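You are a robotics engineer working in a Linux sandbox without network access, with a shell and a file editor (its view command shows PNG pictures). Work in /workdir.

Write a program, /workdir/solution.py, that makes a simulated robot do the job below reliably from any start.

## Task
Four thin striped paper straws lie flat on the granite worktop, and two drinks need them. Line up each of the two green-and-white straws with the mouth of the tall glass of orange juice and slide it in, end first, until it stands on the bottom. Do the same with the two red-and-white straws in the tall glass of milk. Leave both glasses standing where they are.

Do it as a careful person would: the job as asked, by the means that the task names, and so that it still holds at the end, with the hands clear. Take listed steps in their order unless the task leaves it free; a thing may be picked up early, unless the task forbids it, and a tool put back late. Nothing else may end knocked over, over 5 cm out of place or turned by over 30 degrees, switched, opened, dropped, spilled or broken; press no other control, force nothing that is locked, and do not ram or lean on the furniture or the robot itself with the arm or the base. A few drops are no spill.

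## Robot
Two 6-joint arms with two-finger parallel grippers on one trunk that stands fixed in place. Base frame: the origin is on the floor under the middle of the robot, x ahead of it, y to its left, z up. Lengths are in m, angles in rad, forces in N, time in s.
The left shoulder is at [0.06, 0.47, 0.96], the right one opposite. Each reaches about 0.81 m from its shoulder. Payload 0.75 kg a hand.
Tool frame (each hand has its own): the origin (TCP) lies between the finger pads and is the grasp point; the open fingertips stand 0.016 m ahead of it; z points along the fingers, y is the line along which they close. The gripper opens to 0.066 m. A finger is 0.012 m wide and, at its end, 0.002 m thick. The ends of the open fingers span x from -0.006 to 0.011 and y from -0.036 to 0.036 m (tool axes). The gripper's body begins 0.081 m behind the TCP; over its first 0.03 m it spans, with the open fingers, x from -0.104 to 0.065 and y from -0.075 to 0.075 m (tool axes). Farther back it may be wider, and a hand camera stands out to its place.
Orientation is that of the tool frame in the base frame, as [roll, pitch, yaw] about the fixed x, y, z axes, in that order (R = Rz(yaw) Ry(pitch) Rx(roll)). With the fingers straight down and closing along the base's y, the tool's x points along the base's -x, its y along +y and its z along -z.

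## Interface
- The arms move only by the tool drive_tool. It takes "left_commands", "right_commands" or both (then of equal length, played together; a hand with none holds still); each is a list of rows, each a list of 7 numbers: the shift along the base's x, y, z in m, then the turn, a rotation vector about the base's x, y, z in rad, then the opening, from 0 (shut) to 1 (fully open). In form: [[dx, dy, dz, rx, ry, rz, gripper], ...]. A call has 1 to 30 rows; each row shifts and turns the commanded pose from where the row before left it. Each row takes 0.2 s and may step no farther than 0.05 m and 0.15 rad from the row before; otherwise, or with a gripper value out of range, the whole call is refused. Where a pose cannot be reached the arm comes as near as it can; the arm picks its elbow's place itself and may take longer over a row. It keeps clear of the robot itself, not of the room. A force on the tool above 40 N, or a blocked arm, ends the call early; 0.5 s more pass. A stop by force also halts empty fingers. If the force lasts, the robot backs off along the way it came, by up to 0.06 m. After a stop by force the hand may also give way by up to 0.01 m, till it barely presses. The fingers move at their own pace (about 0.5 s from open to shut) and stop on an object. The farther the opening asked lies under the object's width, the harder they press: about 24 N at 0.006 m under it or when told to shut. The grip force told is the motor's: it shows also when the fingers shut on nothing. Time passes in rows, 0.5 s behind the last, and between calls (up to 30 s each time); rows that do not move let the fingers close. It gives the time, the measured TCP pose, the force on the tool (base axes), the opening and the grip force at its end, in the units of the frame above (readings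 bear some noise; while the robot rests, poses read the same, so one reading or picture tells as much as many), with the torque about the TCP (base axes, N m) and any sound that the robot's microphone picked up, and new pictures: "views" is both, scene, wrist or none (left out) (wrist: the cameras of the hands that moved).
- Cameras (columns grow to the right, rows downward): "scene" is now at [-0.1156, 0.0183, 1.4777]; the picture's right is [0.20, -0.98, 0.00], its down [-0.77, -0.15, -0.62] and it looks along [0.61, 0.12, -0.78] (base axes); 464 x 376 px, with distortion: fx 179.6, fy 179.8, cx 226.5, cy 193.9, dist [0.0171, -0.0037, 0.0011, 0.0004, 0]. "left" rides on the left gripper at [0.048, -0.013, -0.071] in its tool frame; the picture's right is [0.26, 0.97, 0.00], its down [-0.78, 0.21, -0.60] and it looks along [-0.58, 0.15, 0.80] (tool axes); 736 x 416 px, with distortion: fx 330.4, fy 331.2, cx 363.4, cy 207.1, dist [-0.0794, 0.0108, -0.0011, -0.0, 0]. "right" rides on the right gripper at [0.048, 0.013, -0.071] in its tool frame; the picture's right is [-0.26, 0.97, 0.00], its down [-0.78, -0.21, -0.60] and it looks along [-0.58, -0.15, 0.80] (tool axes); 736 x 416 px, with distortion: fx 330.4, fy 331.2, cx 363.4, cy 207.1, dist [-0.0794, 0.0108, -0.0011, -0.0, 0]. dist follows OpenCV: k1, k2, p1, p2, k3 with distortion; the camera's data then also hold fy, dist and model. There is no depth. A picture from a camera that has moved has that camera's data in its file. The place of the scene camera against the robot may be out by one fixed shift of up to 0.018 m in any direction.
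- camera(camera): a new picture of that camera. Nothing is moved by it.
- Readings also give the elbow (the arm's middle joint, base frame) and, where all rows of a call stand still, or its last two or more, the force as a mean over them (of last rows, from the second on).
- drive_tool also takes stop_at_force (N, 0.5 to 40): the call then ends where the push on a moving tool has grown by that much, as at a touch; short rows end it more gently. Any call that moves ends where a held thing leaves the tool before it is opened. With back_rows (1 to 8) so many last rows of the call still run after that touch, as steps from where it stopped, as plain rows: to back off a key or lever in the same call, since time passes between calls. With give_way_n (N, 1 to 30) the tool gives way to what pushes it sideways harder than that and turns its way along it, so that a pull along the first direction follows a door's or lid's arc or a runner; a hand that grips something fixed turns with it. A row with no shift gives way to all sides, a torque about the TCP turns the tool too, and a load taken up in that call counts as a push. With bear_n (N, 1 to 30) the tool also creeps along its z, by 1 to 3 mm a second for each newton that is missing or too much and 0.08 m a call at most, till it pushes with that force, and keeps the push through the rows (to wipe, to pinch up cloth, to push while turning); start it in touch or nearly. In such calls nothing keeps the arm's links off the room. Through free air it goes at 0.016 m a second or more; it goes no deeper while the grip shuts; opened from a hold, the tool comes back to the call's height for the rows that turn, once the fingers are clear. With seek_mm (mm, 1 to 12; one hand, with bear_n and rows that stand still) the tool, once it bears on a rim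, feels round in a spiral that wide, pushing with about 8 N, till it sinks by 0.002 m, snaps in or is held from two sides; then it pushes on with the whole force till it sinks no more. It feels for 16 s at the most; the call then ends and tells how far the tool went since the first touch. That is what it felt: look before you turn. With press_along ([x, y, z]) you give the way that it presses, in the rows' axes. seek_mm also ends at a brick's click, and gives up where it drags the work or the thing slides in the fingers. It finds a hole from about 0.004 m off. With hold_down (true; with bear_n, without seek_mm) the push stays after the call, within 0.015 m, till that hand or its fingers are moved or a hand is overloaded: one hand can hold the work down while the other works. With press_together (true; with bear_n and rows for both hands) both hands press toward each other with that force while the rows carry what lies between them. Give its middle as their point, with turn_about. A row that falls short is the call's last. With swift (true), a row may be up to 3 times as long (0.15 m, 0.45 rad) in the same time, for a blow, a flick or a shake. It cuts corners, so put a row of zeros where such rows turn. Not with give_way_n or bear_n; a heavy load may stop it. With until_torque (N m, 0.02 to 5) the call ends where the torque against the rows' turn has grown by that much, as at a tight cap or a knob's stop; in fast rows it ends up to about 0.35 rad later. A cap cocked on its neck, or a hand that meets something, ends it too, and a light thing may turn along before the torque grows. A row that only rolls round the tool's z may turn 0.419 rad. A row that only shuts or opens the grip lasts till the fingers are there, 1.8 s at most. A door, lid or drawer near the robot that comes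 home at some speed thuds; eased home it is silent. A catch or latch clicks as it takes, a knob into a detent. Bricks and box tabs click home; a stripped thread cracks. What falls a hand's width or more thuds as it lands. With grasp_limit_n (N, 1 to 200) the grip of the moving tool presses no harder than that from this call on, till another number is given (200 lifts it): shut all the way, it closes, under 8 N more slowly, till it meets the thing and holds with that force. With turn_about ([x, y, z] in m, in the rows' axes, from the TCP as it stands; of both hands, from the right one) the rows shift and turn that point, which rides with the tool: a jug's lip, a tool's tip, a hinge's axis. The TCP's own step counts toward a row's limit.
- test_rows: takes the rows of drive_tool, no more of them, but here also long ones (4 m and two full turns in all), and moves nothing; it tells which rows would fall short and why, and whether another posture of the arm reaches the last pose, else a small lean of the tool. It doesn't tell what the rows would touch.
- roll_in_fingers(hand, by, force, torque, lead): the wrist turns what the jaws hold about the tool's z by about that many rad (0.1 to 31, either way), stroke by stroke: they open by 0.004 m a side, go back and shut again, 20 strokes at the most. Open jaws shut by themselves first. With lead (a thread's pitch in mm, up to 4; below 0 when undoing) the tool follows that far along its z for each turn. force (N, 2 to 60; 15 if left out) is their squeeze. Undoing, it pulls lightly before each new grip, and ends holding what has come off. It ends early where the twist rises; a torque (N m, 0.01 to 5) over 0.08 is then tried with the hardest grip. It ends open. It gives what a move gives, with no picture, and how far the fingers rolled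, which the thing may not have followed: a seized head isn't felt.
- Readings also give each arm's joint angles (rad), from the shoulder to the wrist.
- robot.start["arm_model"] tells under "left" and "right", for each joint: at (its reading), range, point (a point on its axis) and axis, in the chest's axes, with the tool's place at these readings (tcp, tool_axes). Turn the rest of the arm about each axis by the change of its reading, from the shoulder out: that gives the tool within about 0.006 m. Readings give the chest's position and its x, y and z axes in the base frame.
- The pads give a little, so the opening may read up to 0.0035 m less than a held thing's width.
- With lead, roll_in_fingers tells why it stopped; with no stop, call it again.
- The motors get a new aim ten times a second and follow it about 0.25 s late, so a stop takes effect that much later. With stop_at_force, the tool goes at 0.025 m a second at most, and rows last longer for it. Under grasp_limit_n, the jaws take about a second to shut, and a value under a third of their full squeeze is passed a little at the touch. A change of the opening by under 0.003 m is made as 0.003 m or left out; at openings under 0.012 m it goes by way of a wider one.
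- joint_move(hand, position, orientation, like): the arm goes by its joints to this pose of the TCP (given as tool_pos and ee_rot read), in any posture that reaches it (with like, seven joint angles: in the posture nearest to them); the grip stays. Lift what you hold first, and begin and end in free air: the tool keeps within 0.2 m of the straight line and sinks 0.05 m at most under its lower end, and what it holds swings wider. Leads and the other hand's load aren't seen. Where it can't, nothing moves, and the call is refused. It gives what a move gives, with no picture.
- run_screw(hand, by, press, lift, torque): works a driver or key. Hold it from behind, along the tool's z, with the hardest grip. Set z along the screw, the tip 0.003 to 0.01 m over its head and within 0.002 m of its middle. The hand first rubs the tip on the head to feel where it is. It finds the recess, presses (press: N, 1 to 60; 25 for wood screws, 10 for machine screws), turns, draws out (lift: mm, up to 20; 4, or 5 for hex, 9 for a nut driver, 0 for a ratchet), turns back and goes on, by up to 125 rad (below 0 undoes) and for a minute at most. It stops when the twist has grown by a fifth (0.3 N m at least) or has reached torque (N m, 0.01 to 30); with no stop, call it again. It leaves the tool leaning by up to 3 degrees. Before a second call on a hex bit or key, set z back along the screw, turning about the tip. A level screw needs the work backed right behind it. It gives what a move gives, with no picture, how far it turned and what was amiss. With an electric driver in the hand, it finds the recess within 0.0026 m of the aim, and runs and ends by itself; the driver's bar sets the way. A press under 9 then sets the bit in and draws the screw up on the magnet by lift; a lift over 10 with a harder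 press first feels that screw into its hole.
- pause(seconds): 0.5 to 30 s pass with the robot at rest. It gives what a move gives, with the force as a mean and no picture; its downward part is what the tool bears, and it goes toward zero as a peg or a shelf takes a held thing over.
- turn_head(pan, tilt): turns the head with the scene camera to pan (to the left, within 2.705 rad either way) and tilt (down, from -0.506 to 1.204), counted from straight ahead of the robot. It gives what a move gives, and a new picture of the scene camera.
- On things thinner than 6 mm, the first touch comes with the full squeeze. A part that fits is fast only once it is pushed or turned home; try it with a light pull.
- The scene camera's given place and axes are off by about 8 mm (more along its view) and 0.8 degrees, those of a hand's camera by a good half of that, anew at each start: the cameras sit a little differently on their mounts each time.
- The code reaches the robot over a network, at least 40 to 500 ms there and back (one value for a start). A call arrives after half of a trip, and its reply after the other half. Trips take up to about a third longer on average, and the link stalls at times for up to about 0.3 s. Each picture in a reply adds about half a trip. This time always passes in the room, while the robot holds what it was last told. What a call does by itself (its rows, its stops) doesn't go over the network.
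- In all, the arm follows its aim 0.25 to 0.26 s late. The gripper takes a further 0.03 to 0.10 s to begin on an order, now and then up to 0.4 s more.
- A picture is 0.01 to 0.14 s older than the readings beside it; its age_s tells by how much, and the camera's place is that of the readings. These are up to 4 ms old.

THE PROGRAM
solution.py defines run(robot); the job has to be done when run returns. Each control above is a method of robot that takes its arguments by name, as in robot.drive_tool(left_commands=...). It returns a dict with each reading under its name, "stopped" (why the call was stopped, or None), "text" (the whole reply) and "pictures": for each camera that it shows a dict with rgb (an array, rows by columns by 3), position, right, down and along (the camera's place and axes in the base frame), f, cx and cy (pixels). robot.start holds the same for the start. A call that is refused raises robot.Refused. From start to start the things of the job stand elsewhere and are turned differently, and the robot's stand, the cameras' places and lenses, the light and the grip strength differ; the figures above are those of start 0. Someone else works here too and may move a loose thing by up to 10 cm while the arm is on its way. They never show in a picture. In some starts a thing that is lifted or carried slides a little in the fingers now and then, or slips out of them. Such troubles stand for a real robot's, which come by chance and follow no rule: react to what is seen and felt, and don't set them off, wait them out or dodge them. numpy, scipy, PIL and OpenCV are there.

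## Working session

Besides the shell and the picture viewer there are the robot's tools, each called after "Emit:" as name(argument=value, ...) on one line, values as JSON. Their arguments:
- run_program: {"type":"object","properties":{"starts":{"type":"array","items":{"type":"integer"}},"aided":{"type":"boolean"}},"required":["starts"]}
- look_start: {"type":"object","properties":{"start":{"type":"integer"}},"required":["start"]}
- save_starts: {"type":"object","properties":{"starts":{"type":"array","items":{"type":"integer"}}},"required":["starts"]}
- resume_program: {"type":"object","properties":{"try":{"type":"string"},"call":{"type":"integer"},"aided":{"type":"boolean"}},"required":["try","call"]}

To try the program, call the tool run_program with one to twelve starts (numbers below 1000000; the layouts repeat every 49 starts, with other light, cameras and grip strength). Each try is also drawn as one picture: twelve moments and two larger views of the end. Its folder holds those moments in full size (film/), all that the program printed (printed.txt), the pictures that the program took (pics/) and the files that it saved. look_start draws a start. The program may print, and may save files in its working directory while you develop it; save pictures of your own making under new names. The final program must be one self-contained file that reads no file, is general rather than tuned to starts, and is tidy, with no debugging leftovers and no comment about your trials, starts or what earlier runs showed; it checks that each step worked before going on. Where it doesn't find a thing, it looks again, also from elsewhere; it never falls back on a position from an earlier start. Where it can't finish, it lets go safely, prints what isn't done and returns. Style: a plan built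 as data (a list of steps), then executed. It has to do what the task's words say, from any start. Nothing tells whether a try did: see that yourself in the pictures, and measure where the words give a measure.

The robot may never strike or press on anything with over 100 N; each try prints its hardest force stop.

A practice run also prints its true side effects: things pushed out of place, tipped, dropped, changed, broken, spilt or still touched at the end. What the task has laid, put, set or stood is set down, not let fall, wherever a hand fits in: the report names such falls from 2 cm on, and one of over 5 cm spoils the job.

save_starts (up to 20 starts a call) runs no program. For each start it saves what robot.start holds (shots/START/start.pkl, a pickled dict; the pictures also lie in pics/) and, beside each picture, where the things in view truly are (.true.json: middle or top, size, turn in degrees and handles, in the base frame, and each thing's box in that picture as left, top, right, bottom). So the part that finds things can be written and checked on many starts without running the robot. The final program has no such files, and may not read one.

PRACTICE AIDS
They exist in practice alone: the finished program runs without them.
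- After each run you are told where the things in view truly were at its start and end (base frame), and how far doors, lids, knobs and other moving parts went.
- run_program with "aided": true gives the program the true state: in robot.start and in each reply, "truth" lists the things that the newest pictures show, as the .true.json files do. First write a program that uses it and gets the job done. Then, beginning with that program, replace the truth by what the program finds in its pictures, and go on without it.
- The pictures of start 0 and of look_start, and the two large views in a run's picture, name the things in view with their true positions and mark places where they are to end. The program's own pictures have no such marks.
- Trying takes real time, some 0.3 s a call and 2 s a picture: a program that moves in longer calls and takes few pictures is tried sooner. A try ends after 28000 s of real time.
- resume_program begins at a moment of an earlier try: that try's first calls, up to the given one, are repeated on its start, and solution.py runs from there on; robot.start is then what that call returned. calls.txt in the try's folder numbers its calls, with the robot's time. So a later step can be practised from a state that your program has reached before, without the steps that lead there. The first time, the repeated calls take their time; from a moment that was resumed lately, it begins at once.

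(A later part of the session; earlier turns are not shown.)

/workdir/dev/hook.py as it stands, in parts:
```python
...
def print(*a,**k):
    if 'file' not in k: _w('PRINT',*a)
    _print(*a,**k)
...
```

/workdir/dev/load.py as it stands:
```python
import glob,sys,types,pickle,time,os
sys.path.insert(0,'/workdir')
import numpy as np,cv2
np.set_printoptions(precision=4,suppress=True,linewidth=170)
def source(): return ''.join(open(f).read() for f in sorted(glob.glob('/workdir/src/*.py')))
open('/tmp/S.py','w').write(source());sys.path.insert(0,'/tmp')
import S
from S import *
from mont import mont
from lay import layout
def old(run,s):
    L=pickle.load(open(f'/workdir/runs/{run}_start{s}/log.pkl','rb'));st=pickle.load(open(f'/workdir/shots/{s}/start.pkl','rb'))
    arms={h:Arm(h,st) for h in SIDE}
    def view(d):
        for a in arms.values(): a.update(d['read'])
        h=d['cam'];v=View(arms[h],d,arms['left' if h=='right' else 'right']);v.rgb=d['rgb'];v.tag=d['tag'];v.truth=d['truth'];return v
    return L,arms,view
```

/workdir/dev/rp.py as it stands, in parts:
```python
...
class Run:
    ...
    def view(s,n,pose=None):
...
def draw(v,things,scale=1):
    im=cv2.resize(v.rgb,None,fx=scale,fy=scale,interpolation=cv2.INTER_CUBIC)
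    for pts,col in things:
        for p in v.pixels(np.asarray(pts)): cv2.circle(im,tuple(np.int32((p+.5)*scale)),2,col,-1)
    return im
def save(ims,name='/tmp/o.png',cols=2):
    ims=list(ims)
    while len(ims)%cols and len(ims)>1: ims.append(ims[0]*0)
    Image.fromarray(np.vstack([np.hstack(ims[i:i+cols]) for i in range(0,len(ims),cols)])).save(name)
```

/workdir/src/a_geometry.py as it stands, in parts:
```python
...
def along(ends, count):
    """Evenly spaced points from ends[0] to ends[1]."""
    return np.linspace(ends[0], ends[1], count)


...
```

Emit:
run_program(starts=[1,5,8,22,28,31,40,21], aided=true)

```text
start 1: the program ran to its end; ended at 643 s after 371 calls; force stops 0; side effects: none; picture: runs/024_start1/film.png
truly, at the start (base frame, m): paper straw middle [0.381, 0.133, 0.903], turned 173.0 degrees; glass top [0.554, 0.013, 0.914], turned -47.0 degrees; paper straw middle [0.327, 0.049, 0.903], turned -20.0 degrees; paper straw middle [0.374, -0.251, 0.903], turned -94.0 degrees; glass top [0.421, -0.053, 0.914], turned 67.0 degrees; paper straw middle [0.601, -0.175, 0.903], turned 84.0 degrees; tall glass middle [0.421, -0.053, 0.975], turned 67.0 degrees; tall glass middle [0.554, 0.013, 0.975], turned -47.0 degrees; top island storage unit drawer middle [0.502, -0.17, 0.78], slid to 0.0 (shut 0.0, open 0.475); dial middle [0.61, -0.38, 0.948], turned to 0.0 degrees (shut 0.0, open 355.0); kitchen timer middle [0.61, -0.38, 0.917], turned -80.0 degrees
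truly, at the end (base frame, m): paper straw middle [0.541, 0.008, 1.009], turned 40.0 degrees; glass top [0.554, 0.013, 0.914], turned -47.0 degrees; paper straw middle [0.566, 0.001, 1.011], turned 134.0 degrees; paper straw middle [0.374, -0.251, 0.903], turned -94.0 degrees; glass top [0.421, -0.053, 0.914], turned 67.0 degrees; paper straw middle [0.601, -0.175, 0.903], turned 84.0 degrees
truly, parts that move: top island storage unit drawer slides from 0 (shut) to 475 (open) mm: 0 at the start, 0 to 0 on the way, 0 at the end; dial turns from 0 (shut) to 355 (open) degrees: 0 at the start, 0 to 0 on the way, 0 at the end; kitchen scale tare button slides from 0 (shut) to 2 (open) mm: -0 at the start, -0 to -0 on the way, -0 at the end; right island crockery cupboard door turns from 0 (shut) to 108 (open) degrees: 0 at the start, 0 to 0 on the way, 0 at the end; second island storage unit drawer slides from 0 (shut) to 475 (open) mm: 0 at the start, 0 to 0 on the way, 0 at the end; peeler swivel turns from -30 (shut) to 30 (open) degrees: 18.7 at the start, 18.7 to 18.7 on the way, 18.7 at the end
stand red straw 1 in the milk: the straw is not where it was
stand red straw 1 in the milk: the straw is not where it was
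stand red straw 1 in the milk: the straw is not where it was
stand red straw 1 in the milk: the straw is not where it was
stand red straw 1 in the milk: the straw is not where it was
stand red straw 1 in the milk: the straw is not where it was
stand red straw 1 in the milk: the right arm stopped: out of reach
stand red straw 1 in the milk: the straw is not where it was
not done: stand red straw 1 in the milk
stand red straw 2 in the milk: the straw is not where it was
stand red straw 2 in the milk: the straw is not where it was
stand red straw 2 in the milk: the straw is not where it was
stand red straw 2 in the milk: the straw is not where it was
stand red straw 2 in the milk: the straw is not where it was
stand red straw 2 in the milk: the straw is not where it was
stand red straw 2 in the milk: the straw is not where it was
stand red straw 2 in the milk: the right arm stopped: out of reach
not done: stand red straw 2 in the milk
see both red straws in the milk: the straw is not where it was
see both red straws in the milk: the straw is not where it was
see both red straws in the milk: the straw is not where it was
see both red straws in the milk: the right arm stopped: out of reach
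see both red straws in the milk: the straw is not where it was
see both red straws in the milk: the straw is not where it was
see both red straws in the milk: the straw is not where it was
see both red straws in the milk: the straw is not where it was
not done: see both red straws in the milk

start 5: the program ran to its end; ended at 372 s after 278 calls; force stops 0; side effects: none; picture: runs/024_start5/film.png
truly, at the start (base frame, m): paper straw middle [0.511, 0.3, 0.903], turned 88.0 degrees; glass top [0.634, 0.137, 0.914], turned -105.0 degrees; paper straw middle [0.38, 0.285, 0.903], turned -152.0 degrees; paper straw middle [0.342, -0.131, 0.903], turned 14.0 degrees; glass top [0.582, -0.053, 0.914], turned -103.0 degrees; paper straw middle [0.387, -0.017, 0.903], turned -149.0 degrees; tall glass middle [0.582, -0.053, 0.975], turned -103.0 degrees; top island storage unit drawer middle [0.502, -0.02, 0.78], slid to 0.0 (shut 0.0, open 0.475); tall glass middle [0.634, 0.137, 0.975], turned -105.0 degrees; dial middle [0.61, -0.23, 0.948], turned to 0.0 degrees (shut 0.0, open 355.0); kitchen timer middle [0.61, -0.23, 0.917], turned -80.0 degrees
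truly, at the end (base frame, m): paper straw middle [0.649, 0.133, 1.01], turned 176.0 degrees; glass top [0.634, 0.137, 0.914], turned -105.0 degrees; paper straw middle [0.623, 0.127, 1.009], turned -112.0 degrees; paper straw middle [0.59, -0.038, 1.011], turned -124.0 degrees; glass top [0.582, -0.053, 0.914], turned -103.0 degrees; paper straw middle [0.567, -0.056, 1.01], turned 168.0 degrees
truly, parts that move: top island storage unit drawer slides from 0 (shut) to 475 (open) mm: 0 at the start, 0 to 0 on the way, 0 at the end; dial turns from 0 (shut) to 355 (open) degrees: 0 at the start, 0 to 0 on the way, 0 at the end; kitchen scale tare button slides from 0 (shut) to 2 (open) mm: -0 at the start, -0 to -0 on the way, -0 at the end; second island storage unit drawer slides from 0 (shut) to 475 (open) mm: 0 at the start, 0 to 0 on the way, 0 at the end; right island crockery cupboard door turns from 0 (shut) to 108 (open) degrees: 0 at the start, 0 to 0 on the way, 0 at the end

start 8: the program ran to its end; ended at 1102 s after 745 calls; force stops 0; side effects: straws straw7 was dropped, not set down; picture: runs/024_start8/film.png
truly, at the start (base frame, m): paper straw middle [0.508, 0.178, 0.903], turned -98.0 degrees; glass top [0.619, 0.117, 0.914], turned -104.0 degrees; paper straw middle [0.402, 0.104, 0.903], turned -122.0 degrees; paper straw middle [0.537, -0.185, 0.903], turned 66.0 degrees; glass top [0.513, -0.029, 0.914], turned 175.0 degrees; paper straw middle [0.633, -0.127, 0.903], turned -76.0 degrees; tall glass middle [0.513, -0.029, 0.975], turned 175.0 degrees; tall glass middle [0.619, 0.117, 0.975], turned -104.0 degrees; top island storage unit drawer middle [0.502, -0.12, 0.78], slid to 0.0 (shut 0.0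, open 0.475); dial middle [0.61, -0.33, 0.948], turned to 0.0 degrees (shut 0.0, open 355.0)
truly, at the end (base frame, m): paper straw middle [0.628, 0.103, 1.01], turned 137.0 degrees; glass top [0.619, 0.117, 0.914], turned -104.0 degrees; paper straw middle [0.809, -0.026, 0.903], turned 62.0 degrees; paper straw middle [0.499, -0.027, 1.009], turned -29.0 degrees; glass top [0.513, -0.029, 0.914], turned 175.0 degrees; paper straw middle [0.521, -0.015, 1.011], turned 50.0 degrees
truly, parts that move: top island storage unit drawer slides from 0 (shut) to 475 (open) mm: 0 at the start, 0 to 0 on the way, 0 at the end; dial turns from 0 (shut) to 355 (open) degrees: 0 at the start, 0 to 0 on the way, 0 at the end; kitchen scale tare button slides from 0 (shut) to 2 (open) mm: -0 at the start, -0 to -0 on the way, -0 at the end; second island storage unit drawer slides from 0 (shut) to 475 (open) mm: 0 at the start, 0 to 0 on the way, 0 at the end; peeler swivel turns from -30 (shut) to 30 (open) degrees: 18.7 at the start, 18.7 to 18.7 on the way, 18.7 at the end; third island storage unit drawer slides from 0 (shut) to 475 (open) mm: 0 at the start, 0 to 0 on the way, 0 at the end
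stand green straw 1 in the juice: the straw is not seen in the fingers
stand green straw 2 in the juice: no green straw is within reach
stand green straw 2 in the juice: no green straw is within reach
stand green straw 2 in the juice: no green straw is within reach
stand green straw 2 in the juice: no green straw is within reach
stand green straw 2 in the juice: no green straw is within reach
stand green straw 2 in the juice: no green straw is within reach
stand green straw 2 in the juice: no green straw is within reach
not done: stand green straw 2 in the juice
stand red straw 1 in the milk: the fingers missed the straw
stand red straw 1 in the milk: the straw did not come up with the fingers
stand red straw 1 in the milk: the fingers missed the straw
stand red straw 1 in the milk: the fingers missed the straw
stand red straw 1 in the milk: the straw did not come up with the fingers
stand red straw 1 in the milk: the straw did not come up with the fingers
stand red straw 1 in the milk: the straw is not seen in the fingers
not done: stand red straw 1 in the milk
stand red straw 2 in the milk: the straw is not seen standing in the glass
stand red straw 2 in the milk: the fingers missed the straw
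stand red straw 2 in the milk: the straw is not seen in the fingers
see both green straws in the juice: no green straw is within reach
see both green straws in the juice: no green straw is within reach
see both green straws in the juice: no green straw is within reach
see both green straws in the juice: no green straw is within reach
see both green straws in the juice: no green straw is within reach
see both green straws in the juice: no green straw is within reach
see both green straws in the juice: no green straw is within reach
not done: see both green straws in the juice

start 22: the program ran to its end; ended at 367 s after 262 calls; force stops 0; side effects: none; picture: runs/024_start22/film.png
truly, at the start (base frame, m): paper straw middle [0.48, 0.318, 0.903], turned -97.0 degrees; glass top [0.62, 0.219, 0.914], turned 106.0 degrees; paper straw middle [0.406, 0.313, 0.903], turned -94.0 degrees; paper straw middle [0.401, 0.006, 0.903], turned -69.0 degrees; glass top [0.586, 0.051, 0.914], turned -117.0 degrees; paper straw middle [0.614, -0.157, 0.903], turned 133.0 degrees; tall glass middle [0.586, 0.051, 0.975], turned -117.0 degrees; tall glass middle [0.62, 0.219, 0.975], turned 106.0 degrees; top island storage unit drawer middle [0.502, -0.07, 0.78], slid to 0.0 (shut 0.0, open 0.475); dial middle [0.61, -0.28, 0.948], turned to 0.0 degrees (shut 0.0, open 355.0); kitchen timer middle [0.61, -0.28, 0.917], turned -80.0 degrees
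truly, at the end (base frame, m): paper straw middle [0.632, 0.208, 1.01], turned -40.0 degrees; glass top [0.62, 0.219, 0.914], turned 106.0 degrees; paper straw middle [0.626, 0.229, 1.008], turned 49.0 degrees; paper straw middle [0.603, 0.049, 1.011], turned -177.0 degrees; glass top [0.586, 0.051, 0.914], turned -117.0 degrees; paper straw middle [0.576, 0.044, 1.008], turned -108.0 degrees
truly, parts that move: top island storage unit drawer slides from 0 (shut) to 475 (open) mm: 0 at the start, 0 to 0 on the way, 0 at the end; dial turns from 0 (shut) to 355 (open) degrees: 0 at the start, 0 to 0 on the way, 0 at the end; kitchen scale tare button slides from 0 (shut) to 2 (open) mm: -0 at the start, -0 to -0 on the way, -0 at the end; peeler swivel turns from -30 (shut) to 30 (open) degrees: 18.7 at the start, 18.7 to 18.7 on the way, 18.7 at the end; second island storage unit drawer slides from 0 (shut) to 475 (open) mm: 0 at the start, 0 to 0 on the way, 0 at the end; third island storage unit drawer slides from 0 (shut) to 475 (open) mm: 0 at the start, 0 to 0 on the way, 0 at the end
stand red straw 2 in the milk: the straw did not come up with the fingers

start 28: the program ran to its end; ended at 351 s after 248 calls; force stops 0; side effects: none; picture: runs/024_start28/film.png
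truly, at the start (base frame, m): paper straw middle [0.489, 0.232, 0.903], turned -156.0 degrees; glass top [0.414, 0.089, 0.914], turned -156.0 degrees; paper straw middle [0.306, 0.191, 0.903], turned 111.0 degrees; paper straw middle [0.468, -0.005, 0.903], turned -2.0 degrees; glass top [0.616, -0.014, 0.914], turned 101.0 degrees; paper straw middle [0.478, -0.232, 0.903], turned -146.0 degrees; tall glass middle [0.414, 0.089, 0.975], turned -156.0 degrees; tall glass middle [0.616, -0.014, 0.975], turned 101.0 degrees; top island storage unit drawer middle [0.502, -0.12, 0.78], slid to 0.0 (shut 0.0, open 0.475); dial middle [0.61, -0.33, 0.948], turned to 0.0 degrees (shut 0.0, open 355.0); kitchen timer middle [0.61, -0.33, 0.917], turned -80.0 degrees
truly, at the end (base frame, m): paper straw middle [0.399, 0.086, 1.009], turned 42.0 degrees; glass top [0.414, 0.089, 0.914], turned -156.0 degrees; paper straw middle [0.427, 0.079, 1.011], turned -31.0 degrees; paper straw middle [0.603, -0.024, 1.01], turned 76.0 degrees; glass top [0.616, -0.014, 0.914], turned 101.0 degrees; paper straw middle [0.627, -0.002, 1.011], turned 48.0 degrees
truly, parts that move: top island storage unit drawer slides from 0 (shut) to 475 (open) mm: 0 at the start, 0 to 0 on the way, 0 at the end; dial turns from 0 (shut) to 355 (open) degrees: 0 at the start, 0 to 0 on the way, 0 at the end; kitchen scale tare button slides from 0 (shut) to 2 (open) mm: -0 at the start, -0 to -0 on the way, -0 at the end; right island crockery cupboard door turns from 0 (shut) to 108 (open) degrees: 0 at the start, 0 to 0 on the way, 0 at the end; peeler swivel turns from -30 (shut) to 30 (open) degrees: 18.7 at the start, 18.7 to 18.7 on the way, 18.7 at the end; second island storage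 unit drawer slides from 0 (shut) to 475 (open) mm: 0 at the start, 0 to 0 on the way, 0 at the end

start 31: the program ran to its end; ended at 851 s after 672 calls; force stops 0; side effects: straws straw4 broken; picture: runs/024_start31/film.png
truly, at the start (base frame, m): paper straw middle [0.511, 0.231, 0.903], turned 114.0 degrees; glass top [0.675, 0.147, 0.914], turned 27.0 degrees; paper straw middle [0.515, 0.057, 0.903], turned 39.0 degrees; paper straw middle [0.46, -0.119, 0.903], turned -38.0 degrees; glass top [0.658, -0.026, 0.914], turned -91.0 degrees; paper straw middle [0.596, -0.235, 0.903], turned 11.0 degrees; tall glass middle [0.675, 0.147, 0.975], turned 27.0 degrees; tall glass middle [0.658, -0.026, 0.975], turned -91.0 degrees
truly, at the end (base frame, m): paper straw middle [0.691, 0.144, 1.011], turned 1.0 degrees; glass top [0.675, 0.147, 0.914], turned 27.0 degrees; paper straw middle [0.663, 0.137, 1.01], turned 74.0 degrees; paper straw middle [0.672, -0.016, 1.011], turned 18.0 degrees; glass top [0.658, -0.026, 0.914], turned -91.0 degrees; paper straw middle [0.595, -0.231, 0.903], turned 7.0 degrees; tall glass middle [0.658, -0.026, 0.975], turned -91.0 degrees; tall glass middle [0.675, 0.147, 0.975], turned 27.0 degrees
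truly, parts that move: dial turns from 0 (shut) to 355 (open) degrees: 0 at the start, 0 to 0 on the way, 0 at the end; right island crockery cupboard door turns from 0 (shut) to 108 (open) degrees: 0 at the start, 0 to 0 on the way, 0 at the end; top island storage unit drawer slides from 0 (shut) to 475 (open) mm: 0 at the start, 0 to 0 on the way, 0 at the end; peeler swivel turns from -30 (shut) to 30 (open) degrees: 18.7 at the start, 18.7 to 18.7 on the way, 18.7 at the end; kitchen scale tare button slides from 0 (shut) to 2 (open) mm: -0 at the start, -0 to -0 on the way, -0 at the end; second island storage unit drawer slides from 0 (shut) to 475 (open) mm: 0 at the start, 0 to 0 on the way, 0 at the end; third island storage unit drawer slides from 0 (shut) to 475 (open) mm: 0 at the start, 0 to 0 on the way, 0 at the end
stand red straw 1 in the milk: the right arm stopped: stopped in row 1 (right hand): the held thing left the tool; the commanded pose is now the measured one
stand red straw 1 in the milk: the straw did not come up with the fingers
stand red straw 1 in the milk: the right arm stopped: out of reach
stand red straw 2 in the milk: the straw did not come up with the fingers
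stand red straw 2 in the milk: the straw did not come up with the fingers
stand red straw 2 in the milk: the straw did not come up with the fingers
stand red straw 2 in the milk: the straw did not come up with the fingers
stand red straw 2 in the milk: the straw did not come up with the fingers
stand red straw 2 in the milk: the straw did not come up with the fingers
stand red straw 2 in the milk: the straw did not come up with the fingers
not done: stand red straw 2 in the milk
see both red straws in the milk: the fingers missed the straw
see both red straws in the milk: the right arm stopped: out of reach
see both red straws in the milk: the fingers missed the straw
see both red straws in the milk: the straw did not come up with the fingers
see both red straws in the milk: the straw is not where it was
see both red straws in the milk: the right arm stopped: out of reach
see both red straws in the milk: the right arm stopped: stopped in row 24 (right hand): the arm was blocked; the commanded pose is now the measured one
not done: see both red straws in the milk
take the hands clear: the right arm stopped: out of reach
take the hands clear: the right arm stopped: out of reach
take the hands clear: the right arm stopped: out of reach
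take the hands clear: the right arm stopped: out of reach
take the hands clear: the right arm stopped: out of reach
take the hands clear: the right arm stopped: out of reach
take the hands clear: the right arm stopped: out of reach
not done: take the hands clear

start 40: the program ran to its end; ended at 1096 s after 840 calls; force stops 0; side effects: none; picture: runs/024_start40/film.png
truly, at the start (base frame, m): paper straw middle [0.385, 0.23, 0.903], turned 93.0 degrees; glass top [0.399, 0.064, 0.914], turned 34.0 degrees; paper straw middle [0.438, 0.23, 0.903], turned -84.0 degrees; paper straw middle [0.35, -0.207, 0.903], turned 7.0 degrees; glass top [0.548, -0.043, 0.914], turned -59.0 degrees; paper straw middle [0.564, -0.196, 0.903], turned 179.0 degrees; tall glass middle [0.399, 0.064, 0.975], turned 34.0 degrees; tall glass middle [0.548, -0.043, 0.975], turned -59.0 degrees; top island storage unit drawer middle [0.502, -0.12, 0.78], slid to 0.0 (shut 0.0, open 0.475); dial middle [0.61, -0.33, 0.948], turned to 0.0 degrees (shut 0.0, open 355.0)
truly, at the end (base frame, m): paper straw middle [0.396, 0.23, 0.903], turned 90.0 degrees; glass top [0.399, 0.064, 0.914], turned 34.0 degrees; paper straw middle [0.407, 0.05, 1.011], turned 121.0 degrees; paper straw middle [0.559, -0.031, 1.011], turned -131.0 degrees; glass top [0.548, -0.043, 0.914], turned -59.0 degrees; paper straw middle [0.541, -0.054, 1.009], turned -94.0 degrees
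truly, parts that move: top island storage unit drawer slides from 0 (shut) to 475 (open) mm: 0 at the start, 0 to 0 on the way, 0 at the end; dial turns from 0 (shut) to 355 (open) degrees: 0 at the start, 0 to 0 on the way, 0 at the end; kitchen scale tare button slides from 0 (shut) to 2 (open) mm: -0 at the start, -0 to -0 on the way, -0 at the end; right island crockery cupboard door turns from 0 (shut) to 108 (open) degrees: 0 at the start, 0 to 0 on the way, 0 at the end; second island storage unit drawer slides from 0 (shut) to 475 (open) mm: 0 at the start, 0 to 0 on the way, 0 at the end; peeler swivel turns from -30 (shut) to 30 (open) degrees: 18.7 at the start, 18.7 to 18.7 on the way, 18.7 at the end
stand green straw 1 in the juice: the straw did not come up with the fingers
stand green straw 2 in the juice: the straw did not come up with the fingers
stand green straw 2 in the juice: the fingers missed the straw
stand green straw 2 in the juice: the fingers missed the straw
stand green straw 2 in the juice: the fingers missed the straw
stand green straw 2 in the juice: the straw did not come up with the fingers
stand green straw 2 in the juice: the fingers missed the straw
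stand green straw 2 in the juice: the fingers missed the straw
not done: stand green straw 2 in the juice
see both green straws in the juice: the fingers missed the straw
see both green straws in the juice: the straw is not where it was
see both green straws in the juice: the fingers missed the straw
see both green straws in the juice: the straw did not come up with the fingers
see both green straws in the juice: the fingers missed the straw
see both green straws in the juice: the straw did not come up with the fingers
see both green straws in the juice: the fingers missed the straw
not done: see both green straws in the juice

start 21: the program ran to its end; ended at 401 s after 314 calls; force stops 0; side effects: none; picture: runs/024_start21/film.png
truly, at the start (base frame, m): paper straw middle [0.514, 0.031, 0.903], turned 4.0 degrees; glass top [0.636, -0.097, 0.914], turned -30.0 degrees; paper straw middle [0.325, 0.118, 0.903], turned 76.0 degrees; paper straw middle [0.347, -0.122, 0.903], turned 88.0 degrees; glass top [0.434, -0.08, 0.914], turned -132.0 degrees; paper straw middle [0.583, -0.308, 0.903], turned -170.0 degrees; tall glass middle [0.434, -0.08, 0.975], turned -132.0 degrees; tall glass middle [0.636, -0.097, 0.975], turned -30.0 degrees; top island storage unit drawer middle [0.502, -0.22, 0.78], slid to 0.0 (shut 0.0, open 0.475); dial middle [0.61, -0.43, 0.948], turned to 0.0 degrees (shut 0.0, open 355.0); kitchen timer middle [0.61, -0.43, 0.917], turned -80.0 degrees
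truly, at the end (base frame, m): paper straw middle [0.621, -0.093, 1.009], turned -53.0 degrees; glass top [0.636, -0.097, 0.914], turned -30.0 degrees; paper straw middle [0.645, -0.082, 1.011], turned -130.0 degrees; paper straw middle [0.419, -0.084, 1.01], turned 46.0 degrees; glass top [0.434, -0.08, 0.914], turned -132.0 degrees; paper straw middle [0.448, -0.088, 1.01], turned -15.0 degrees
truly, parts that move: top island storage unit drawer slides from 0 (shut) to 475 (open) mm: 0 at the start, 0 to 0 on the way, 0 at the end; dial turns from 0 (shut) to 355 (open) degrees: 0 at the start, 0 to 0 on the way, 0 at the end; kitchen scale tare button slides from 0 (shut) to 2 (open) mm: -0 at the start, -0 to -0 on the way, -0 at the end; second island storage unit drawer slides from 0 (shut) to 475 (open) mm: 0 at the start, 0 to 0 on the way, 0 at the end; right island crockery cupboard door turns from 0 (shut) to 108 (open) degrees: 0 at the start, 0 to 0 on the way, 0 at the end; peeler swivel turns from -30 (shut) to 30 (open) degrees: 18.7 at the start, 18.7 to 18.7 on the way, 18.7 at the end; third island storage unit drawer slides from 0 (shut) to 475 (open) mm: 0 at the start, 0 to 0 on the way, 0 at the end
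stand green straw 1 in the juice: the straw did not come up with the fingers
stand red straw 1 in the milk: the straw did not come up with the fingers
```

```bash
cd /workdir; grep -h END runs/024_*/dev.txt; cat > dev/closings.py <<'E'
import re,sys,glob
for f in sorted(glob.glob('/workdir/runs/%s_start%s/dev.txt'%(sys.argv[1],sys.argv[2] if len(sys.argv)>2 else '*'))):
    L=open(f).read().split('\n');print(f.split('/')[-2])
    for i,l in enumerate(L):
        if 'CLOSE_ON_STRAW' in l:
            t=[x for x in L[i-4:i] if 'touch at' in x];out=[];z=None;last=None;end=''
            for m in L[i+1:]:
                if 'PRINT' in m: end=m.split(':',1)[1][:40]
                if ' #' not in m and 'miss' not in m or 'PRINT' in m: break
                r=re.search(r'#(\d+) (\w) p \[(.*?)\].*F (\S+) op ([\d.]+)/([\d.]+)/([\d.]+)',m)
                if r and float(r[5])<10:
                    if z and float(r[3].split()[2])>float(z[2])+.003 and '^' not in out: out.append('^')
                    out.append(('%s:'%r[5] if r[5]!=last else '')+'%s/%s'%(r[6],r[7]));z=z or (r[1],r[2],r[3].split()[2],r[4]);last=r[5]
            print('  ',' '.join(z),'T%.1f'%(1e3*float(t[-1].split()[-1])) if t else '',' '.join(out),end)
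E
python dev/closings.py 024
```

```text
 642.6 END cpu 53.82617917 (53.504564, 0.32220299999999996, 260600)
 400.7 END cpu 37.380887907 (37.105969, 0.275458, 260732)
 367.1 END cpu 33.980193714 (33.690619, 0.29017, 260744)
 351.0 END cpu 32.507007032 (32.202967, 0.304629, 260464)
 850.9 END cpu 52.434878207 (51.984352, 0.45109099999999996, 260452)
1095.5 END cpu 66.499425093 (66.013301, 0.486763, 260692)
 372.2 END cpu 32.134280623 (31.832381, 0.302446, 260384)
1101.9 END cpu 73.609895467 (72.946937, 0.663544, 281156)
024_start1
   43 l 0.9125 3 T-2.9 5.6:5.4/2.1 ^ 5.4/2.9 5.4/2.5 
   98 l 0.9151 0 T-0.9 5.6:6.1/0.1 5.5:6.1/0.9 5.4:6.1/0.3 6.5/0.3 5.4/2.9 ^ 5.4/2.0 5.4/2.4 
024_start21
   45 r 0.917 5 T1.2 5.6:5.9/2.6 ^ 5.4/0.2 5.4/0.0 5.4/0.0 5.4/0.4  the straw did not come up with the fing
   71 r 0.9169 5 T0.6 5.6:7.0/1.4 5.5:6.5/1.8 5.4:5.9/1.7 ^ 5.4/0.1 5.4/0.7 5.4/0.1 
   126 l 0.9142 -3 T-0.8 5.6:5.7/0.0 5.5:5.4/1.7 ^ 5.4/1.7 5.4/1.8 
   179 r 0.9167 0 T0.4 5.6:6.2/0.7 5.5:5.7/0.0 5.4:5.9/0.1 5.4/0.0 6.2/0.2 6.2/0.3 5.9/0.6 5.7/0.0 5.3:5.7/1.1 ^ 5.4/0.1 5.4/0.1 5.4/0.1 5.4/0.3  the straw did not come up with the fing
   218 r 0.9145 9 T-1.1 5.6:5.9/2.6 ^ 5.4/0.7 5.4/1.3 
   268 r 0.9169 7 T0.7 5.6:5.9/2.9 ^ 5.4/0.8 5.4/1.0 
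024_start22
   40 l 0.9159 6 T-0.1 5.6:5.9/1.9 ^ 5.7/1.2 5.7/1.2 
   89 l 0.9146 4 T-1.5 5.6:5.7/1.9 ^ 5.7/1.5 5.7/1.4 
   140 l 0.915 7 T-1.0 5.6:5.9/0.9 5.5:5.5/0.3 5.4:5.3/1.2 ^ 5.3/1.6 5.3/1.5 
   193 r 0.9164 -0 T2.0 5.6:5.3/0.9 5.5:5.5/1.1 ^ 4.9/0.0 4.9/0.0 4.9/0.1 4.9/0.1  the straw did not come up with the fing
   219 r 0.9161 3 T1.9 5.6:5.7/1.0 ^ 5.7/1.3 5.7/1.8 
024_start28
   40 l 0.9161 0 T-0.2 5.6:5.9/0.1 5.5:5.9/0.1 5.4:5.9/0.1 5.9/0.2 6.2/0.1 6.2/0.0 6.2/0.1 5.5/2.2 ^ 5.5/2.2 5.5/2.4 
   106 l 0.9163 8 T1.2 5.6:5.5/1.6 ^ 5.5/1.6 5.5/1.1 
   153 r 0.9149 7 T-1.0 5.6:5.9/0.2 5.5:5.5/0.2 5.4:5.5/1.1 ^ 5.5/1.1 5.5/1.4 
   205 r 0.9181 4 T4.3 5.6:5.5/0.0 5.5:5.5/1.5 ^ 5.5/1.7 5.5/1.8 
024_start31
   40 l 0.9155 1 T-0.4 5.6:5.9/1.6 ^ 5.9/0.5 5.9/1.1 5.6/0.9 
   95 l 0.9166 6 T1.5 5.6:5.3/1.7 ^ 5.3/1.6 5.3/1.7 
   145 r 0.9149 10 T-1.0 5.6:6.3/2.5 5.5:5.6/4.5 
   170 r 0.915 3 T-1.3 5.6:6.3/0.1 5.5:4.6/0.4 5.4:5.6/0.1 4.6/0.4 5.3/0.3 6.3/0.3 4.9/0.1 5.6/0.2 5.3:5.3/0.6 6.6/1.3 5.3/0.2 4.6/0.3 4.9/2.3 ^ 4.2/0.2 4.2/0.1 4.2/0.0 4.2/0.1  the straw did not come up with the fing
   220 r 0.9149 2 T-1.2 5.6:5.6/0.8 5.5:5.6/0.3 5.4:5.3/2.6 ^ 5.3/2.0 5.3/2.1 
   278 r 0.9153 7 T-0.8 5.6:6.3/1.0 5.5:4.9/0.5 5.4:5.6/0.0 5.3/0.4 6.3/0.1 4.6/0.0 4.6/0.1 5.6/0.4 5.3:4.9/0.2 5.6/0.3 4.9/0.1 5.9/0.6 6.3/0.3 4.9/1.3 ^ 4.6/0.0 4.6/0.1 4.6/0.0 4.6/0.0  the straw did not come up with the fing
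   329 r 0.9153 -1 T-1.0 5.6:4.9/0.6 5.5:5.6/0.3 5.4:4.9/1.9 ^ 4.6/0.1 4.6/0.0 4.6/0.0 4.6/0.1  the straw did not come up with the fing
   355 r 0.9149 -0 T1.5 5.6:5.3/1.3 ^ 5.3/0.0 5.3/0.0 5.3/0.1 5.3/0.0  the straw did not come up with the fing
   381 r 0.9154 -2 T-0.8 5.6:5.6/0.1 5.5:5.3/0.6 5.4:6.3/0.1 4.6/0.0 4.9/0.0 5.9/1.4 ^ 5.6/0.0 5.6/0.0 5.6/0.1 5.6/0.1  the straw did not come up with the fing
   412 r 0.9147 1 T1.0 5.6:5.9/2.1 ^ 5.3/0.1 5.3/0.1 5.3/0.1 5.3/0.1  the straw did not come up with the fing
   439 r 0.9153 8 T-0.5 5.6:5.3/1.7 ^ 4.9/0.0 4.9/0.1 4.9/0.1 4.9/0.2  the straw did not come up with the fing
   465 r 0.9151 1 T1.5 5.6:5.6/1.7 ^ 5.3/0.1 5.3/0.1 5.3/0.0 5.3/0.0  the straw did not come up with the fing
   498 r 0.9147 8 T-1.5 5.6:6.6/0.7 5.5:4.9/0.0 5.4:5.6/0.2 4.6/0.2 4.6/0.0 6.3/0.7 5.9/0.5 4.9/0.0 5.3:5.3/0.2 5.9/0.1 5.3/0.3 5.9/0.1 5.3/0.2 5.6/0.2 5.2:4.6/0.1 4.2/0.1 5.9/0.2 5.6/0.2  the fingers missed the straw
   560 r 0.9145 1 T1.0 5.6:6.3/0.1 5.5:6.3/0.4 5.4:4.6/0.1 5.3/0.1 4.6/0.3 4.9/0.1 5.9/0.1 5.6/0.1 5.3:5.3/0.1 4.6/0.0 5.3/0.0 ^ 6.3/0.0 4.2/0.1 4.6/0.0 5.2:5.3/0.1 4.6/0.0 4.9/0.1 5.9/0.0  the fingers missed the straw
   619 r 0.9147 4 T-1.5 5.6:6.6/0.8 5.5:4.6/0.1 5.4:5.3/0.8 6.3/0.5 4.9/0.7 5.3/0.1 5.9/0.7 5.6/0.2 5.3:5.3/0.4 6.3/0.7 5.9/1.0 ^ 5.6/0.0 5.6/0.0 5.6/0.1 5.6/0.0  the straw did not come up with the fing
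024_start40
   40 l 0.9133 5 T-2.2 5.6:6.3/0.1 5.5:5.9/0.0 5.4:5.6/0.5 4.6/0.1 6.3/0.0 5.9/0.1 5.3/1.2 ^ 5.0/0.0 5.0/0.0 5.0/0.0 5.0/0.0  the straw did not come up with the fing
   73 l 0.9137 7 T-1.8 5.6:6.6/1.5 5.5:5.6/0.0 5.4:5.3/2.6 ^ 5.3/2.6 5.3/1.9 
   127 l 0.9148 2 T-0.8 5.6:5.9/0.1 5.5:5.9/0.0 5.4:6.3/0.8 4.6/1.0 ^ 4.6/0.1 4.6/0.1 4.6/0.0 4.6/0.1  the straw did not come up with the fing
   156 l 0.9148 1 T0.8 5.6:5.6/0.1 5.5:6.3/0.0 5.4:5.9/0.1 5.6/0.6 6.3/0.1 5.9/0.1 5.3/0.2 5.9/0.0 5.3:5.3/0.0 5.6/0.1 4.6/0.1 4.3/0.5 4.3/0.0 5.9/0.1 5.2:5.0/0.0 4.6/0.3 5.0/0.1 4.6/0.1  the fingers missed the straw
   206 l 0.9147 1 T-0.8 5.6:5.0/0.1 5.5:5.9/0.1 5.4:5.6/0.0 5.3/0.2 4.6/0.0 5.0/0.2 5.9/0.1 5.6/0.1 5.3:5.3/0.1 4.6/0.0 5.3/0.0 4.6/0.1 5.0/0.1 6.3/0.0 5.2:4.3/0.1 5.0/0.1 5.9/0.0 5.6/0.1  the fingers missed the straw
   261 l 0.9148 5 T1.0 5.6:4.6/0.1 5.5:5.0/0.0 5.4:5.6/0.0 5.0/0.4 5.6/0.0 5.0/0.1 5.3/0.1 6.3/0.0 5.3:4.3/0.0 4.6/0.0 5.0/0.2 5.3/0.1 5.9/0.1 5.6/0.1 5.2:5.0/0.1 5.6/0.0 4.6/0.1 4.6/0.1  the fingers missed the straw
   314 l 0.9147 2 T-0.4 5.6:5.3/1.1 ^ 5.0/0.0 5.0/0.1 5.0/0.1 5.0/0.0  the straw did not come up with the fing
   337 l 0.9153 1 T1.1 5.6:5.9/0.1 5.5:5.0/0.0 5.4:5.0/0.2 5.6/0.0 5.9/0.0 5.3/0.2 5.6/0.0 5.9/0.1 5.3:4.6/0.0 4.3/0.2 5.9/0.0 5.0/0.0 5.0/0.0 4.6/0.1 5.2:4.3/0.0 5.9/0.0 4.6/0.0 5.6/0.1  the fingers missed the straw
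   390 l 0.9149 6 T-0.7 5.6:6.3/0.4 5.5:4.6/0.2 5.4:6.3/0.3 5.0/0.4 5.6/0.0 5.3/0.0 4.6/0.0 5.0/0.5 5.3:6.3/0.2 4.6/0.1 5.0/0.6 6.3/0.4 4.6/0.6 5.6/0.4 5.2:5.3/0.7 4.6/0.9 5.0/0.9 5.9/0.0  the fingers missed the straw
   441 r 0.9152 3 T-0.7 5.6:5.9/0.1 5.5:5.6/0.1 5.4:5.6/0.2 5.3/1.8 ^ 5.3/1.8 5.3/1.6 
   491 r 0.9182 4 T1.9 5.6:5.6/1.8 ^ 5.6/1.5 5.6/1.3 
   548 l 0.9149 6 T1.1 5.6:6.3/1.8 5.5:5.0/0.7 5.4:5.6/0.8 5.0/0.0 4.6/0.1 5.9/0.0 4.3/0.0 5.3/0.0 5.3:5.0/0.1 4.3/0.1 5.0/0.1 4.3/0.1 5.0/0.1 5.0/0.0 5.2:4.3/0.0 5.0/0.0 4.3/0.1 5.3/0.0  the fingers missed the straw
   616 l 0.9151 4 T0.9 5.6:5.3/0.0 5.5:6.3/0.1 5.4:5.9/0.1 5.9/0.0 5.3/0.0 5.9/0.1 5.3/0.0 6.3/0.0 5.3:5.9/0.1 5.6/0.1 4.6/0.0 5.0/0.0 5.0/0.1 5.3/0.0 5.2:5.9/0.0 5.0/0.1 5.6/0.1 5.0/0.1  the fingers missed the straw
   672 l 0.9146 5 T-0.5 5.6:6.3/2.0 5.5:5.9/2.8 ^ 5.0/0.0 5.0/0.1 5.0/0.1 5.0/0.2  the straw did not come up with the fing
   703 l 0.9147 2 T0.8 5.6:5.0/0.1 5.5:5.0/0.0 5.4:5.3/0.0 6.3/0.0 5.6/0.0 4.6/0.1 5.9/0.1 4.6/0.0 5.3:4.6/0.1 4.3/0.0 4.3/0.8 5.9/0.0 5.0/0.0 5.0/0.2 5.2:5.9/0.1 4.6/0.0 4.3/0.1 5.6/0.1  the fingers missed the straw
   759 l 0.9147 4 T-0.8 5.6:6.6/1.0 5.5:6.3/0.1 5.4:4.6/0.1 6.3/0.5 6.3/0.5 5.0/1.0 ^ 5.0/0.0 5.0/0.1 5.0/0.2 5.0/0.2  the straw did not come up with the fing
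   797 l 0.9151 8 T1.1 5.6:5.0/0.6 5.5:5.3/0.3 5.4:5.6/0.0 6.3/0.0 4.6/0.0 5.3/0.1 5.3/0.1 5.0/0.0 5.3:4.3/0.0 5.0/0.0 5.9/0.1 5.9/0.0 4.3/0.1 5.3/0.0 5.2:4.6/0.1 5.6/0.0 5.6/0.1 5.3/0.0  the fingers missed the straw
024_start5
   43 l 0.9133 3 T-2.7 5.6:6.1/1.3 5.5:7.1/2.5 5.4:5.4/0.6 7.1/4.2 5.4/1.3 ^ 5.4/1.3 5.4/1.4 
   102 l 0.9149 5 T-1.2 5.6:5.4/2.6 ^ 5.4/2.5 5.4/2.0 
   150 r 0.9151 4 T-0.6 5.6:6.5/0.1 5.5:6.1/0.0 5.4:6.1/0.1 5.1/0.1 5.1/0.1 5.8/0.0 5.4/0.1 5.4/0.2 5.3:4.8/0.0 4.8/0.9 6.1/0.1 4.8/0.1 5.4/0.1 5.8/0.2 5.2:4.8/0.4 5.8/0.0 4.8/1.2 ^ 4.8/1.6 4.8/1.0 
   232 r 0.9177 4 T1.3 5.6:6.8/1.2 5.5:5.4/2.0 ^ 5.4/1.4 5.4/1.4 
024_start8
   39 l 0.9169 1 T0.8 5.6:5.8/1.2 ^ 5.8/1.0 5.8/0.6 
   99 l 0.9158 7 T0.1 5.6:6.2/2.4 5.5:5.4/0.0 5.4:5.4/1.2 ^ 5.4/0.7 5.4/1.2 
   151 r 0.9163 3 T0.2 5.6:6.4/0.1 5.5:5.0/0.0 5.4:5.6/0.0 5.1/0.1 6.4/0.7 4.6/0.1 5.4/0.2 4.6/0.3 5.3:5.1/0.1 6.2/0.1 4.5/0.6 5.1/0.6 6.4/0.6 5.0/0.5 5.2:5.6/0.0 4.8/0.1 5.1/0.1 4.5/0.5  the fingers missed the straw
   203 r 0.9163 6 T0.3 5.6:5.6/0.1 5.5:6.2/2.2 5.4:6.1/0.0 6.1/0.5 6.6/2.3 5.1/1.1 ^ 4.8/0.0 4.8/0.0 4.8/0.1 4.8/0.1  the straw did not come up with the fing
   236 r 0.9164 0 T1.5 5.6:6.1/0.4 5.5:6.2/0.0 5.4:6.1/0.1 6.1/0.5 5.8/0.9 5.6/0.1 6.4/1.0 5.0/0.7 5.3:5.3/0.7 6.2/1.0 4.6/0.8 5.1/0.6 5.6/0.2 5.3/0.5 5.2:6.1/0.4 5.4/0.7 5.0/0.0 5.4/0.0  the fingers missed the straw
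   288 r 0.9162 4 T0.0 5.6:6.1/0.5 5.5:6.2/0.7 5.4:7.4/3.2 6.2/0.1 4.6/0.5 5.1/0.8 6.2/0.5 7.0/3.1 5.3:5.8/0.6 5.4/0.9 5.0/0.3 6.1/1.8 6.1/0.4 5.6/0.7 5.2:4.6/0.0 5.9/0.6 5.8/0.8 5.4/0.1  the fingers missed the straw
   342 r 0.9164 -2 T1.8 5.6:5.4/0.9 5.5:4.5/0.3 5.4:6.6/0.9 6.7/2.7 5.8/0.1 6.4/0.9 6.6/2.1 5.6/0.5 5.3:5.9/1.2 ^ 5.6/0.1 5.6/0.0 5.6/0.1 5.6/0.1  the straw did not come up with the fing
   380 r 0.9166 3 T0.8 5.6:6.7/2.3 5.5:5.1/1.0 ^ 4.8/0.1 4.8/0.1 4.8/0.1 4.8/0.0  the straw did not come up with the fing
   403 r 0.919 -4 T4.7 5.6:6.4/0.2 5.5:5.1/1.2 ^ 5.1/1.2 5.0/0.1 
   465 r 0.9195 1 T4.2 5.6:5.4/0.4 5.5:6.2/0.1 5.4:5.8/0.0 4.6/0.1 5.3/0.2 4.6/1.3 ^ 4.6/0.8 4.6/0.9 
   534 r 0.9164 -2 T1.8 5.6:6.6/0.1 5.5:6.2/1.4 5.4:6.4/0.2 5.0/0.1 5.4/0.5 4.6/0.5 4.8/0.1 5.1/0.7 5.3:6.1/1.1 5.6/0.7 5.0/0.9 5.9/0.4 5.4/0.0 4.5/0.1 5.2:4.6/0.2 5.0/0.1 5.6/0.0 5.1/0.3  the fingers missed the straw
   586 r 0.9167 7 T0.6 5.6:6.1/0.3 5.5:5.8/0.0 5.4:5.6/0.9 4.6/1.2 ^ 4.6/0.6 4.5/0.0 
   651 r 0.917 1 T0.9 5.6:5.3/0.2 5.5:4.6/0.1 5.4:5.4/0.1 6.6/0.9 4.8/0.0 5.3/0.2 4.8/1.2 ^ 4.6/0.3 4.6/0.3 4.6/0.6 4.6/0.2 
```

```bash
cd /workdir; awk '/#11[0-9] /{f=1} f' runs/024_start40/dev.txt | grep -v "TRUE" | grep -v "  miss" | cut -c1-175 | head -60; cd dev; cat > t23.py <<'E'
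from rp import *
R=Run(sys.argv[1]);ims=[]
for c in R.CALLS:
    if c[0]=='sight' and int(sys.argv[2])<=c[1][0][0]<=int(sys.argv[3]):
        v=R.view(c[1][0][0],c[1][0][1:]);im=draw(v,[(along(c[4],12),(255,0,255))]);cv2.putText(im,str(v.n),(5,20),0,.7,(255,255,0),2);ims.append(im)
save(ims[:8])
E
python t23.py 024_start40 100 260
```

```text
 162.6    #110 PIC right ties 9 off [ 0.2 -0.5 -0. ] [-0.01  0.01  0.06]
 162.6    find_standing [109, 110] green -> [[[0.4006, 0.0634, 0.9156], [0.4236, 0.0261, 1.1077]]]
 162.6 PICK_UP ['green']
 162.6 WITHDRAW []
 162.6 PARK []
 169.3    #111 l p [0.2394 0.4973 1.2016] lag [ 4.3 -0.6  2.9] [-1.9  0.7 -0.4] F -8 op 66.0/66.0/0.0  q [ 0.22 -0.49  1.54 -0.07  2.04  0.16]
 169.3 PARK []
 173.0    #112 r p [ 0.2377 -0.507   1.2029] lag [5.4 0.5 6.2] [ 1.1 -0.3  0.4] F 9 op 66.0/66.0/0.1  q [-0.2  -0.5   1.54 -0.01  2.03 -0.26]
 173.0    grasp ('left', np.float64(3.56), array([0.3876, 0.2988, 0.9155]), array([-0.008 ,  0.1735, -0.9848]), [[0.0217, 0.0, 0.0165], [-0.1723, 0.0, -0.0177]])
 173.0 PINCH ['green']
 178.8    #113 l p [0.3855 0.3021 0.9848] lag [-2.3  3.2  9.2] [-0.7  1.2  0.9] F 4 op 36.0/36.0/0.0  q [-0.54  0.12  1.68  0.12  1.45  0.95]
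 179.8    #114 l p [0.3883 0.299  0.9739] lag [-1.6  3.4  7.7] [-0.5  1.2  0.5] F 5 op 36.0/36.0/0.1  q [-0.56  0.13  1.7   0.15  1.41  0.94]
 179.8    #115 PIC left ties 5 off [ 0.5  0.3 -0.2] [-0.12 -0.09 -0.04]
 179.8    sight [[-1.8, 1.5, 0.0], [0.2, 1.6, 0.0]] shift [-0.   1.6  0. ]
 181.7    #116 l p [0.3884 0.2982 0.9399] lag [-0.9  1.1  7.1] [-0.7  1.3 -0. ] F 6 op 26.0/25.7/0.1  q [-0.56  0.16  1.77  0.15  1.3   0.94]
 182.8    #117 l p [0.3885 0.3006 0.9391] lag [-0.   1.2  5.8] [-0.6  1.5 -0. ] F 4 op 26.0/25.7/0.2  q [-0.55  0.17  1.77  0.15  1.3   0.94]
 182.8    #118 PIC left ties 0 off [-0.  0. -0.] [ 0. -0. -0.]
 182.8    sight [[-0.2, 2.2, 0.0], [-1.2, 2.2, 0.0]] shift [-1.1  2.2  0. ]
 184.1    #119 l p [0.3857 0.3029 0.9295] lag [-0.9  1.5  7.8] [-0.6  1.5 -0. ] F 6 op 26.0/25.7/0.0  q [-0.55  0.17  1.81  0.15  1.27  0.93]
 184.1 FEEL_DOWN []
 185.1    #120 l p [0.3864 0.3025 0.9256] lag [-1.   1.4  7.9] [-0.5  1.4 -0.1] F 6 op 26.0/25.7/0.0  q [-0.55  0.17  1.81  0.15  1.26  0.92]
 186.0    #121 l p [0.3858 0.3027 0.921 ] lag [-1.7  1.5  7.3] [-0.4  1.4 -0.2] F 6 op 26.0/25.7/0.0  q [-0.55  0.18  1.82  0.15  1.24  0.92]
 186.9    #122 l p [0.3868 0.303  0.9173] lag [-1.4  1.9  7.6] [-0.3  1.3 -0.2] F 6 op 26.0/25.7/0.0  q [-0.55  0.18  1.83  0.16  1.23  0.92]
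 187.8    #123 l p [0.387  0.3032 0.9146] lag [-1.   2.4  9. ] [-0.4  1.3 -0.1] F 12 op 26.0/25.7/0.0  q [-0.55  0.19  1.83  0.15  1.22  0.92]
 188.7    #124 l p [0.3872 0.3033 0.9147] lag [-0.3  3.1 12.9] [-0.7  1.  -0. ] F 20 op 26.0/26.4/1.0  q [-0.55  0.18  1.84  0.15  1.22  0.92]
 189.6    #125 l p [0.3858 0.3036 0.9147] lag [-1.7  3.4  5.8] [-0.6  1.4  0.1] F -0 op 26.0/26.1/0.1  q [-0.55  0.18  1.84  0.15  1.22  0.92]
 189.6   touch at -0.0007908626008185093
 190.9    #126 l p [0.3858 0.3039 0.9148] lag [-1.7  3.7  5.9] [-0.4  1.4  0. ] F 0 op 12.0/11.9/0.1  q [-0.55  0.18  1.84  0.15  1.22  0.92]
 190.9 CLOSE_ON_STRAW []
 191.8    #127 l p [0.3859 0.304  0.9148] lag [-1.6  3.8  5.9] [-0.3  1.3  0.1] F 2 op 5.6/5.9/0.1  q [-0.55  0.19  1.84  0.16  1.22  0.92]
 192.9    #128 l p [0.3854 0.3036 0.9148] lag [-2.1  3.4  5.9] [-0.4  1.5  0.1] F -0 op 12.0/11.9/0.0  q [-0.55  0.19  1.84  0.15  1.22  0.92]
 194.0    #129 l p [0.3857 0.3039 0.9148] lag [-1.8  3.7  5.9] [-0.3  1.4  0.1] F 0 op 5.5/5.9/0.0  q [-0.55  0.19  1.84  0.15  1.23  0.92]
 194.9    #130 l p [0.3857 0.3039 0.9147] lag [-1.8  3.7  5.8] [-0.3  1.4  0.1] F 4 op 12.0/12.2/0.4  q [-0.55  0.19  1.84  0.15  1.22  0.92]
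 195.8    #131 l p [0.3859 0.3039 0.9147] lag [-1.6  3.7  5.8] [-0.3  1.4  0.1] F 6 op 5.4/6.3/0.8  q [-0.55  0.19  1.84  0.15  1.23  0.92]
 196.7    #132 l p [0.3858 0.3039 0.9147] lag [-1.7  3.7  5.8] [-0.3  1.4  0.1] F 5 op 12.0/12.2/0.0  q [-0.55  0.19  1.84  0.15  1.22  0.92]
 197.8    #133 l p [0.3862 0.3039 0.9147] lag [-1.3  3.7  5.8] [-0.3  1.3  0. ] F 4 op 5.4/4.6/1.0  q [-0.55  0.19  1.84  0.16  1.22  0.92]
 198.7    #134 l p [0.3838 0.3048 0.9261] lag [-3.7  4.6 -7.6] [0.7 3.  0.2] F -8 op 5.4/4.6/0.1  q [-0.55  0.18  1.8   0.15  1.3   0.93]
 199.6    #135 l p [0.3836 0.3047 0.9272] lag [-3.8  4.5 -6.5] [0.7 3.  0.2] F -8 op 5.4/4.6/0.1  q [-0.55  0.18  1.8   0.15  1.3   0.93]
 200.4    #136 l p [0.3839 0.3046 0.9275] lag [-3.6  4.4 -6.2] [0.7 3.  0.2] F -7 op 5.4/4.6/0.0  q [-0.55  0.18  1.8   0.15  1.3   0.93]
 201.5    #137 l p [0.3844 0.3045 0.9277] lag [-3.1  4.3 -6. ] [0.6 3.  0.2] F -8 op 5.4/4.6/0.1  q [-0.55  0.18  1.79  0.15  1.3   0.93]
 201.5 PRINT stand green straw 2 in the juice: the straw did not come up with the fingers
 201.5 RECOVER []
 202.6    #138 l p [0.3845 0.3044 0.9282] lag [-3.   4.2 -5.5] [0.6 2.9 0.3] F -4 op 26.0/25.4/0.1  q [-0.55  0.18  1.79  0.15  1.3   0.93]
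 203.9    #139 l p [0.3868 0.3022 1.0062] lag [-0.7  2.  -7.5] [0.6 3.2 0.6] F -7 op 26.0/25.4/0.1  q [-0.55  0.13  1.6   0.14  1.55  0.96]
 203.9 PICK_UP ['green']
 203.9 WITHDRAW []
 203.9 PARK []
 207.6    #140 l p [0.2393 0.5006 1.201 ] lag [4.1 2.7 2.5] [-1.4  0.9 -0.6] F -7 op 66.0/65.3/0.1  q [ 0.23 -0.49  1.54 -0.06  2.04  0.18]
 207.6 PARK []
 207.6    grasp ('left', np.float64(3.7), array([0.3928, 0.1525, 0.9144]), array([ 0.1464, -0.3356, -0.9305]), [[0.0208, 0.0, 0.0198], [-0.1643, 0.0, -0.0475]])
 207.6 PINCH ['green']
 212.5    #141 l p [0.3829 0.1584 0.9807] lag [-1.3  6.4  7. ] [ 1.1 -0.9  0.1] F 6 op 36.0/35.6/0.2  q [-0.71  0.11  1.73 -0.17  0.96 -2.22]
 213.4    #142 l p [0.3827 0.1514 0.9718] lag [-3.   5.7  4.9] [ 1.2 -0.6  0.3] F 4 op 36.0/35.6/0.0  q [-0.71  0.14  1.73 -0.2   0.94 -2.21]
 213.4    #143 PIC left ties 4 off [0.5 0.1 0.6] [ 0.11 -0.04 -0.03]
 213.4    sight [[-3.3, -1.1, 0.0], [-2.2, -1.1, 0.0]] shift [-3.2 -1.1  0. ]
 215.3    #144 l p [0.3872 0.1507 0.9399] lag [-2.   5.1  5.5] [ 0.7 -0.8  0.4] F 6 op 26.0/25.4/0.1  q [-0.7   0.18  1.79 -0.23  0.84 -2.16]
 215.3    #145 PIC left ties 0 off [ 0. -0.  0.] [0. 0. 0.]
 215.3    sight [[-0.4, 0.1, 0.0], [-0.3, 0.1, 0.0]] shift [-0.4  0.1  0. ]
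 216.6    #146 l p [0.3879 0.1509 0.928 ] lag [-1.6  4.5  7.2] [ 0.7 -0.8  0.6] F 7 op 26.0/25.4/0.1  q [-0.7   0.2   1.8  -0.23  0.81 -2.16]
 216.6 FEEL_DOWN []
```

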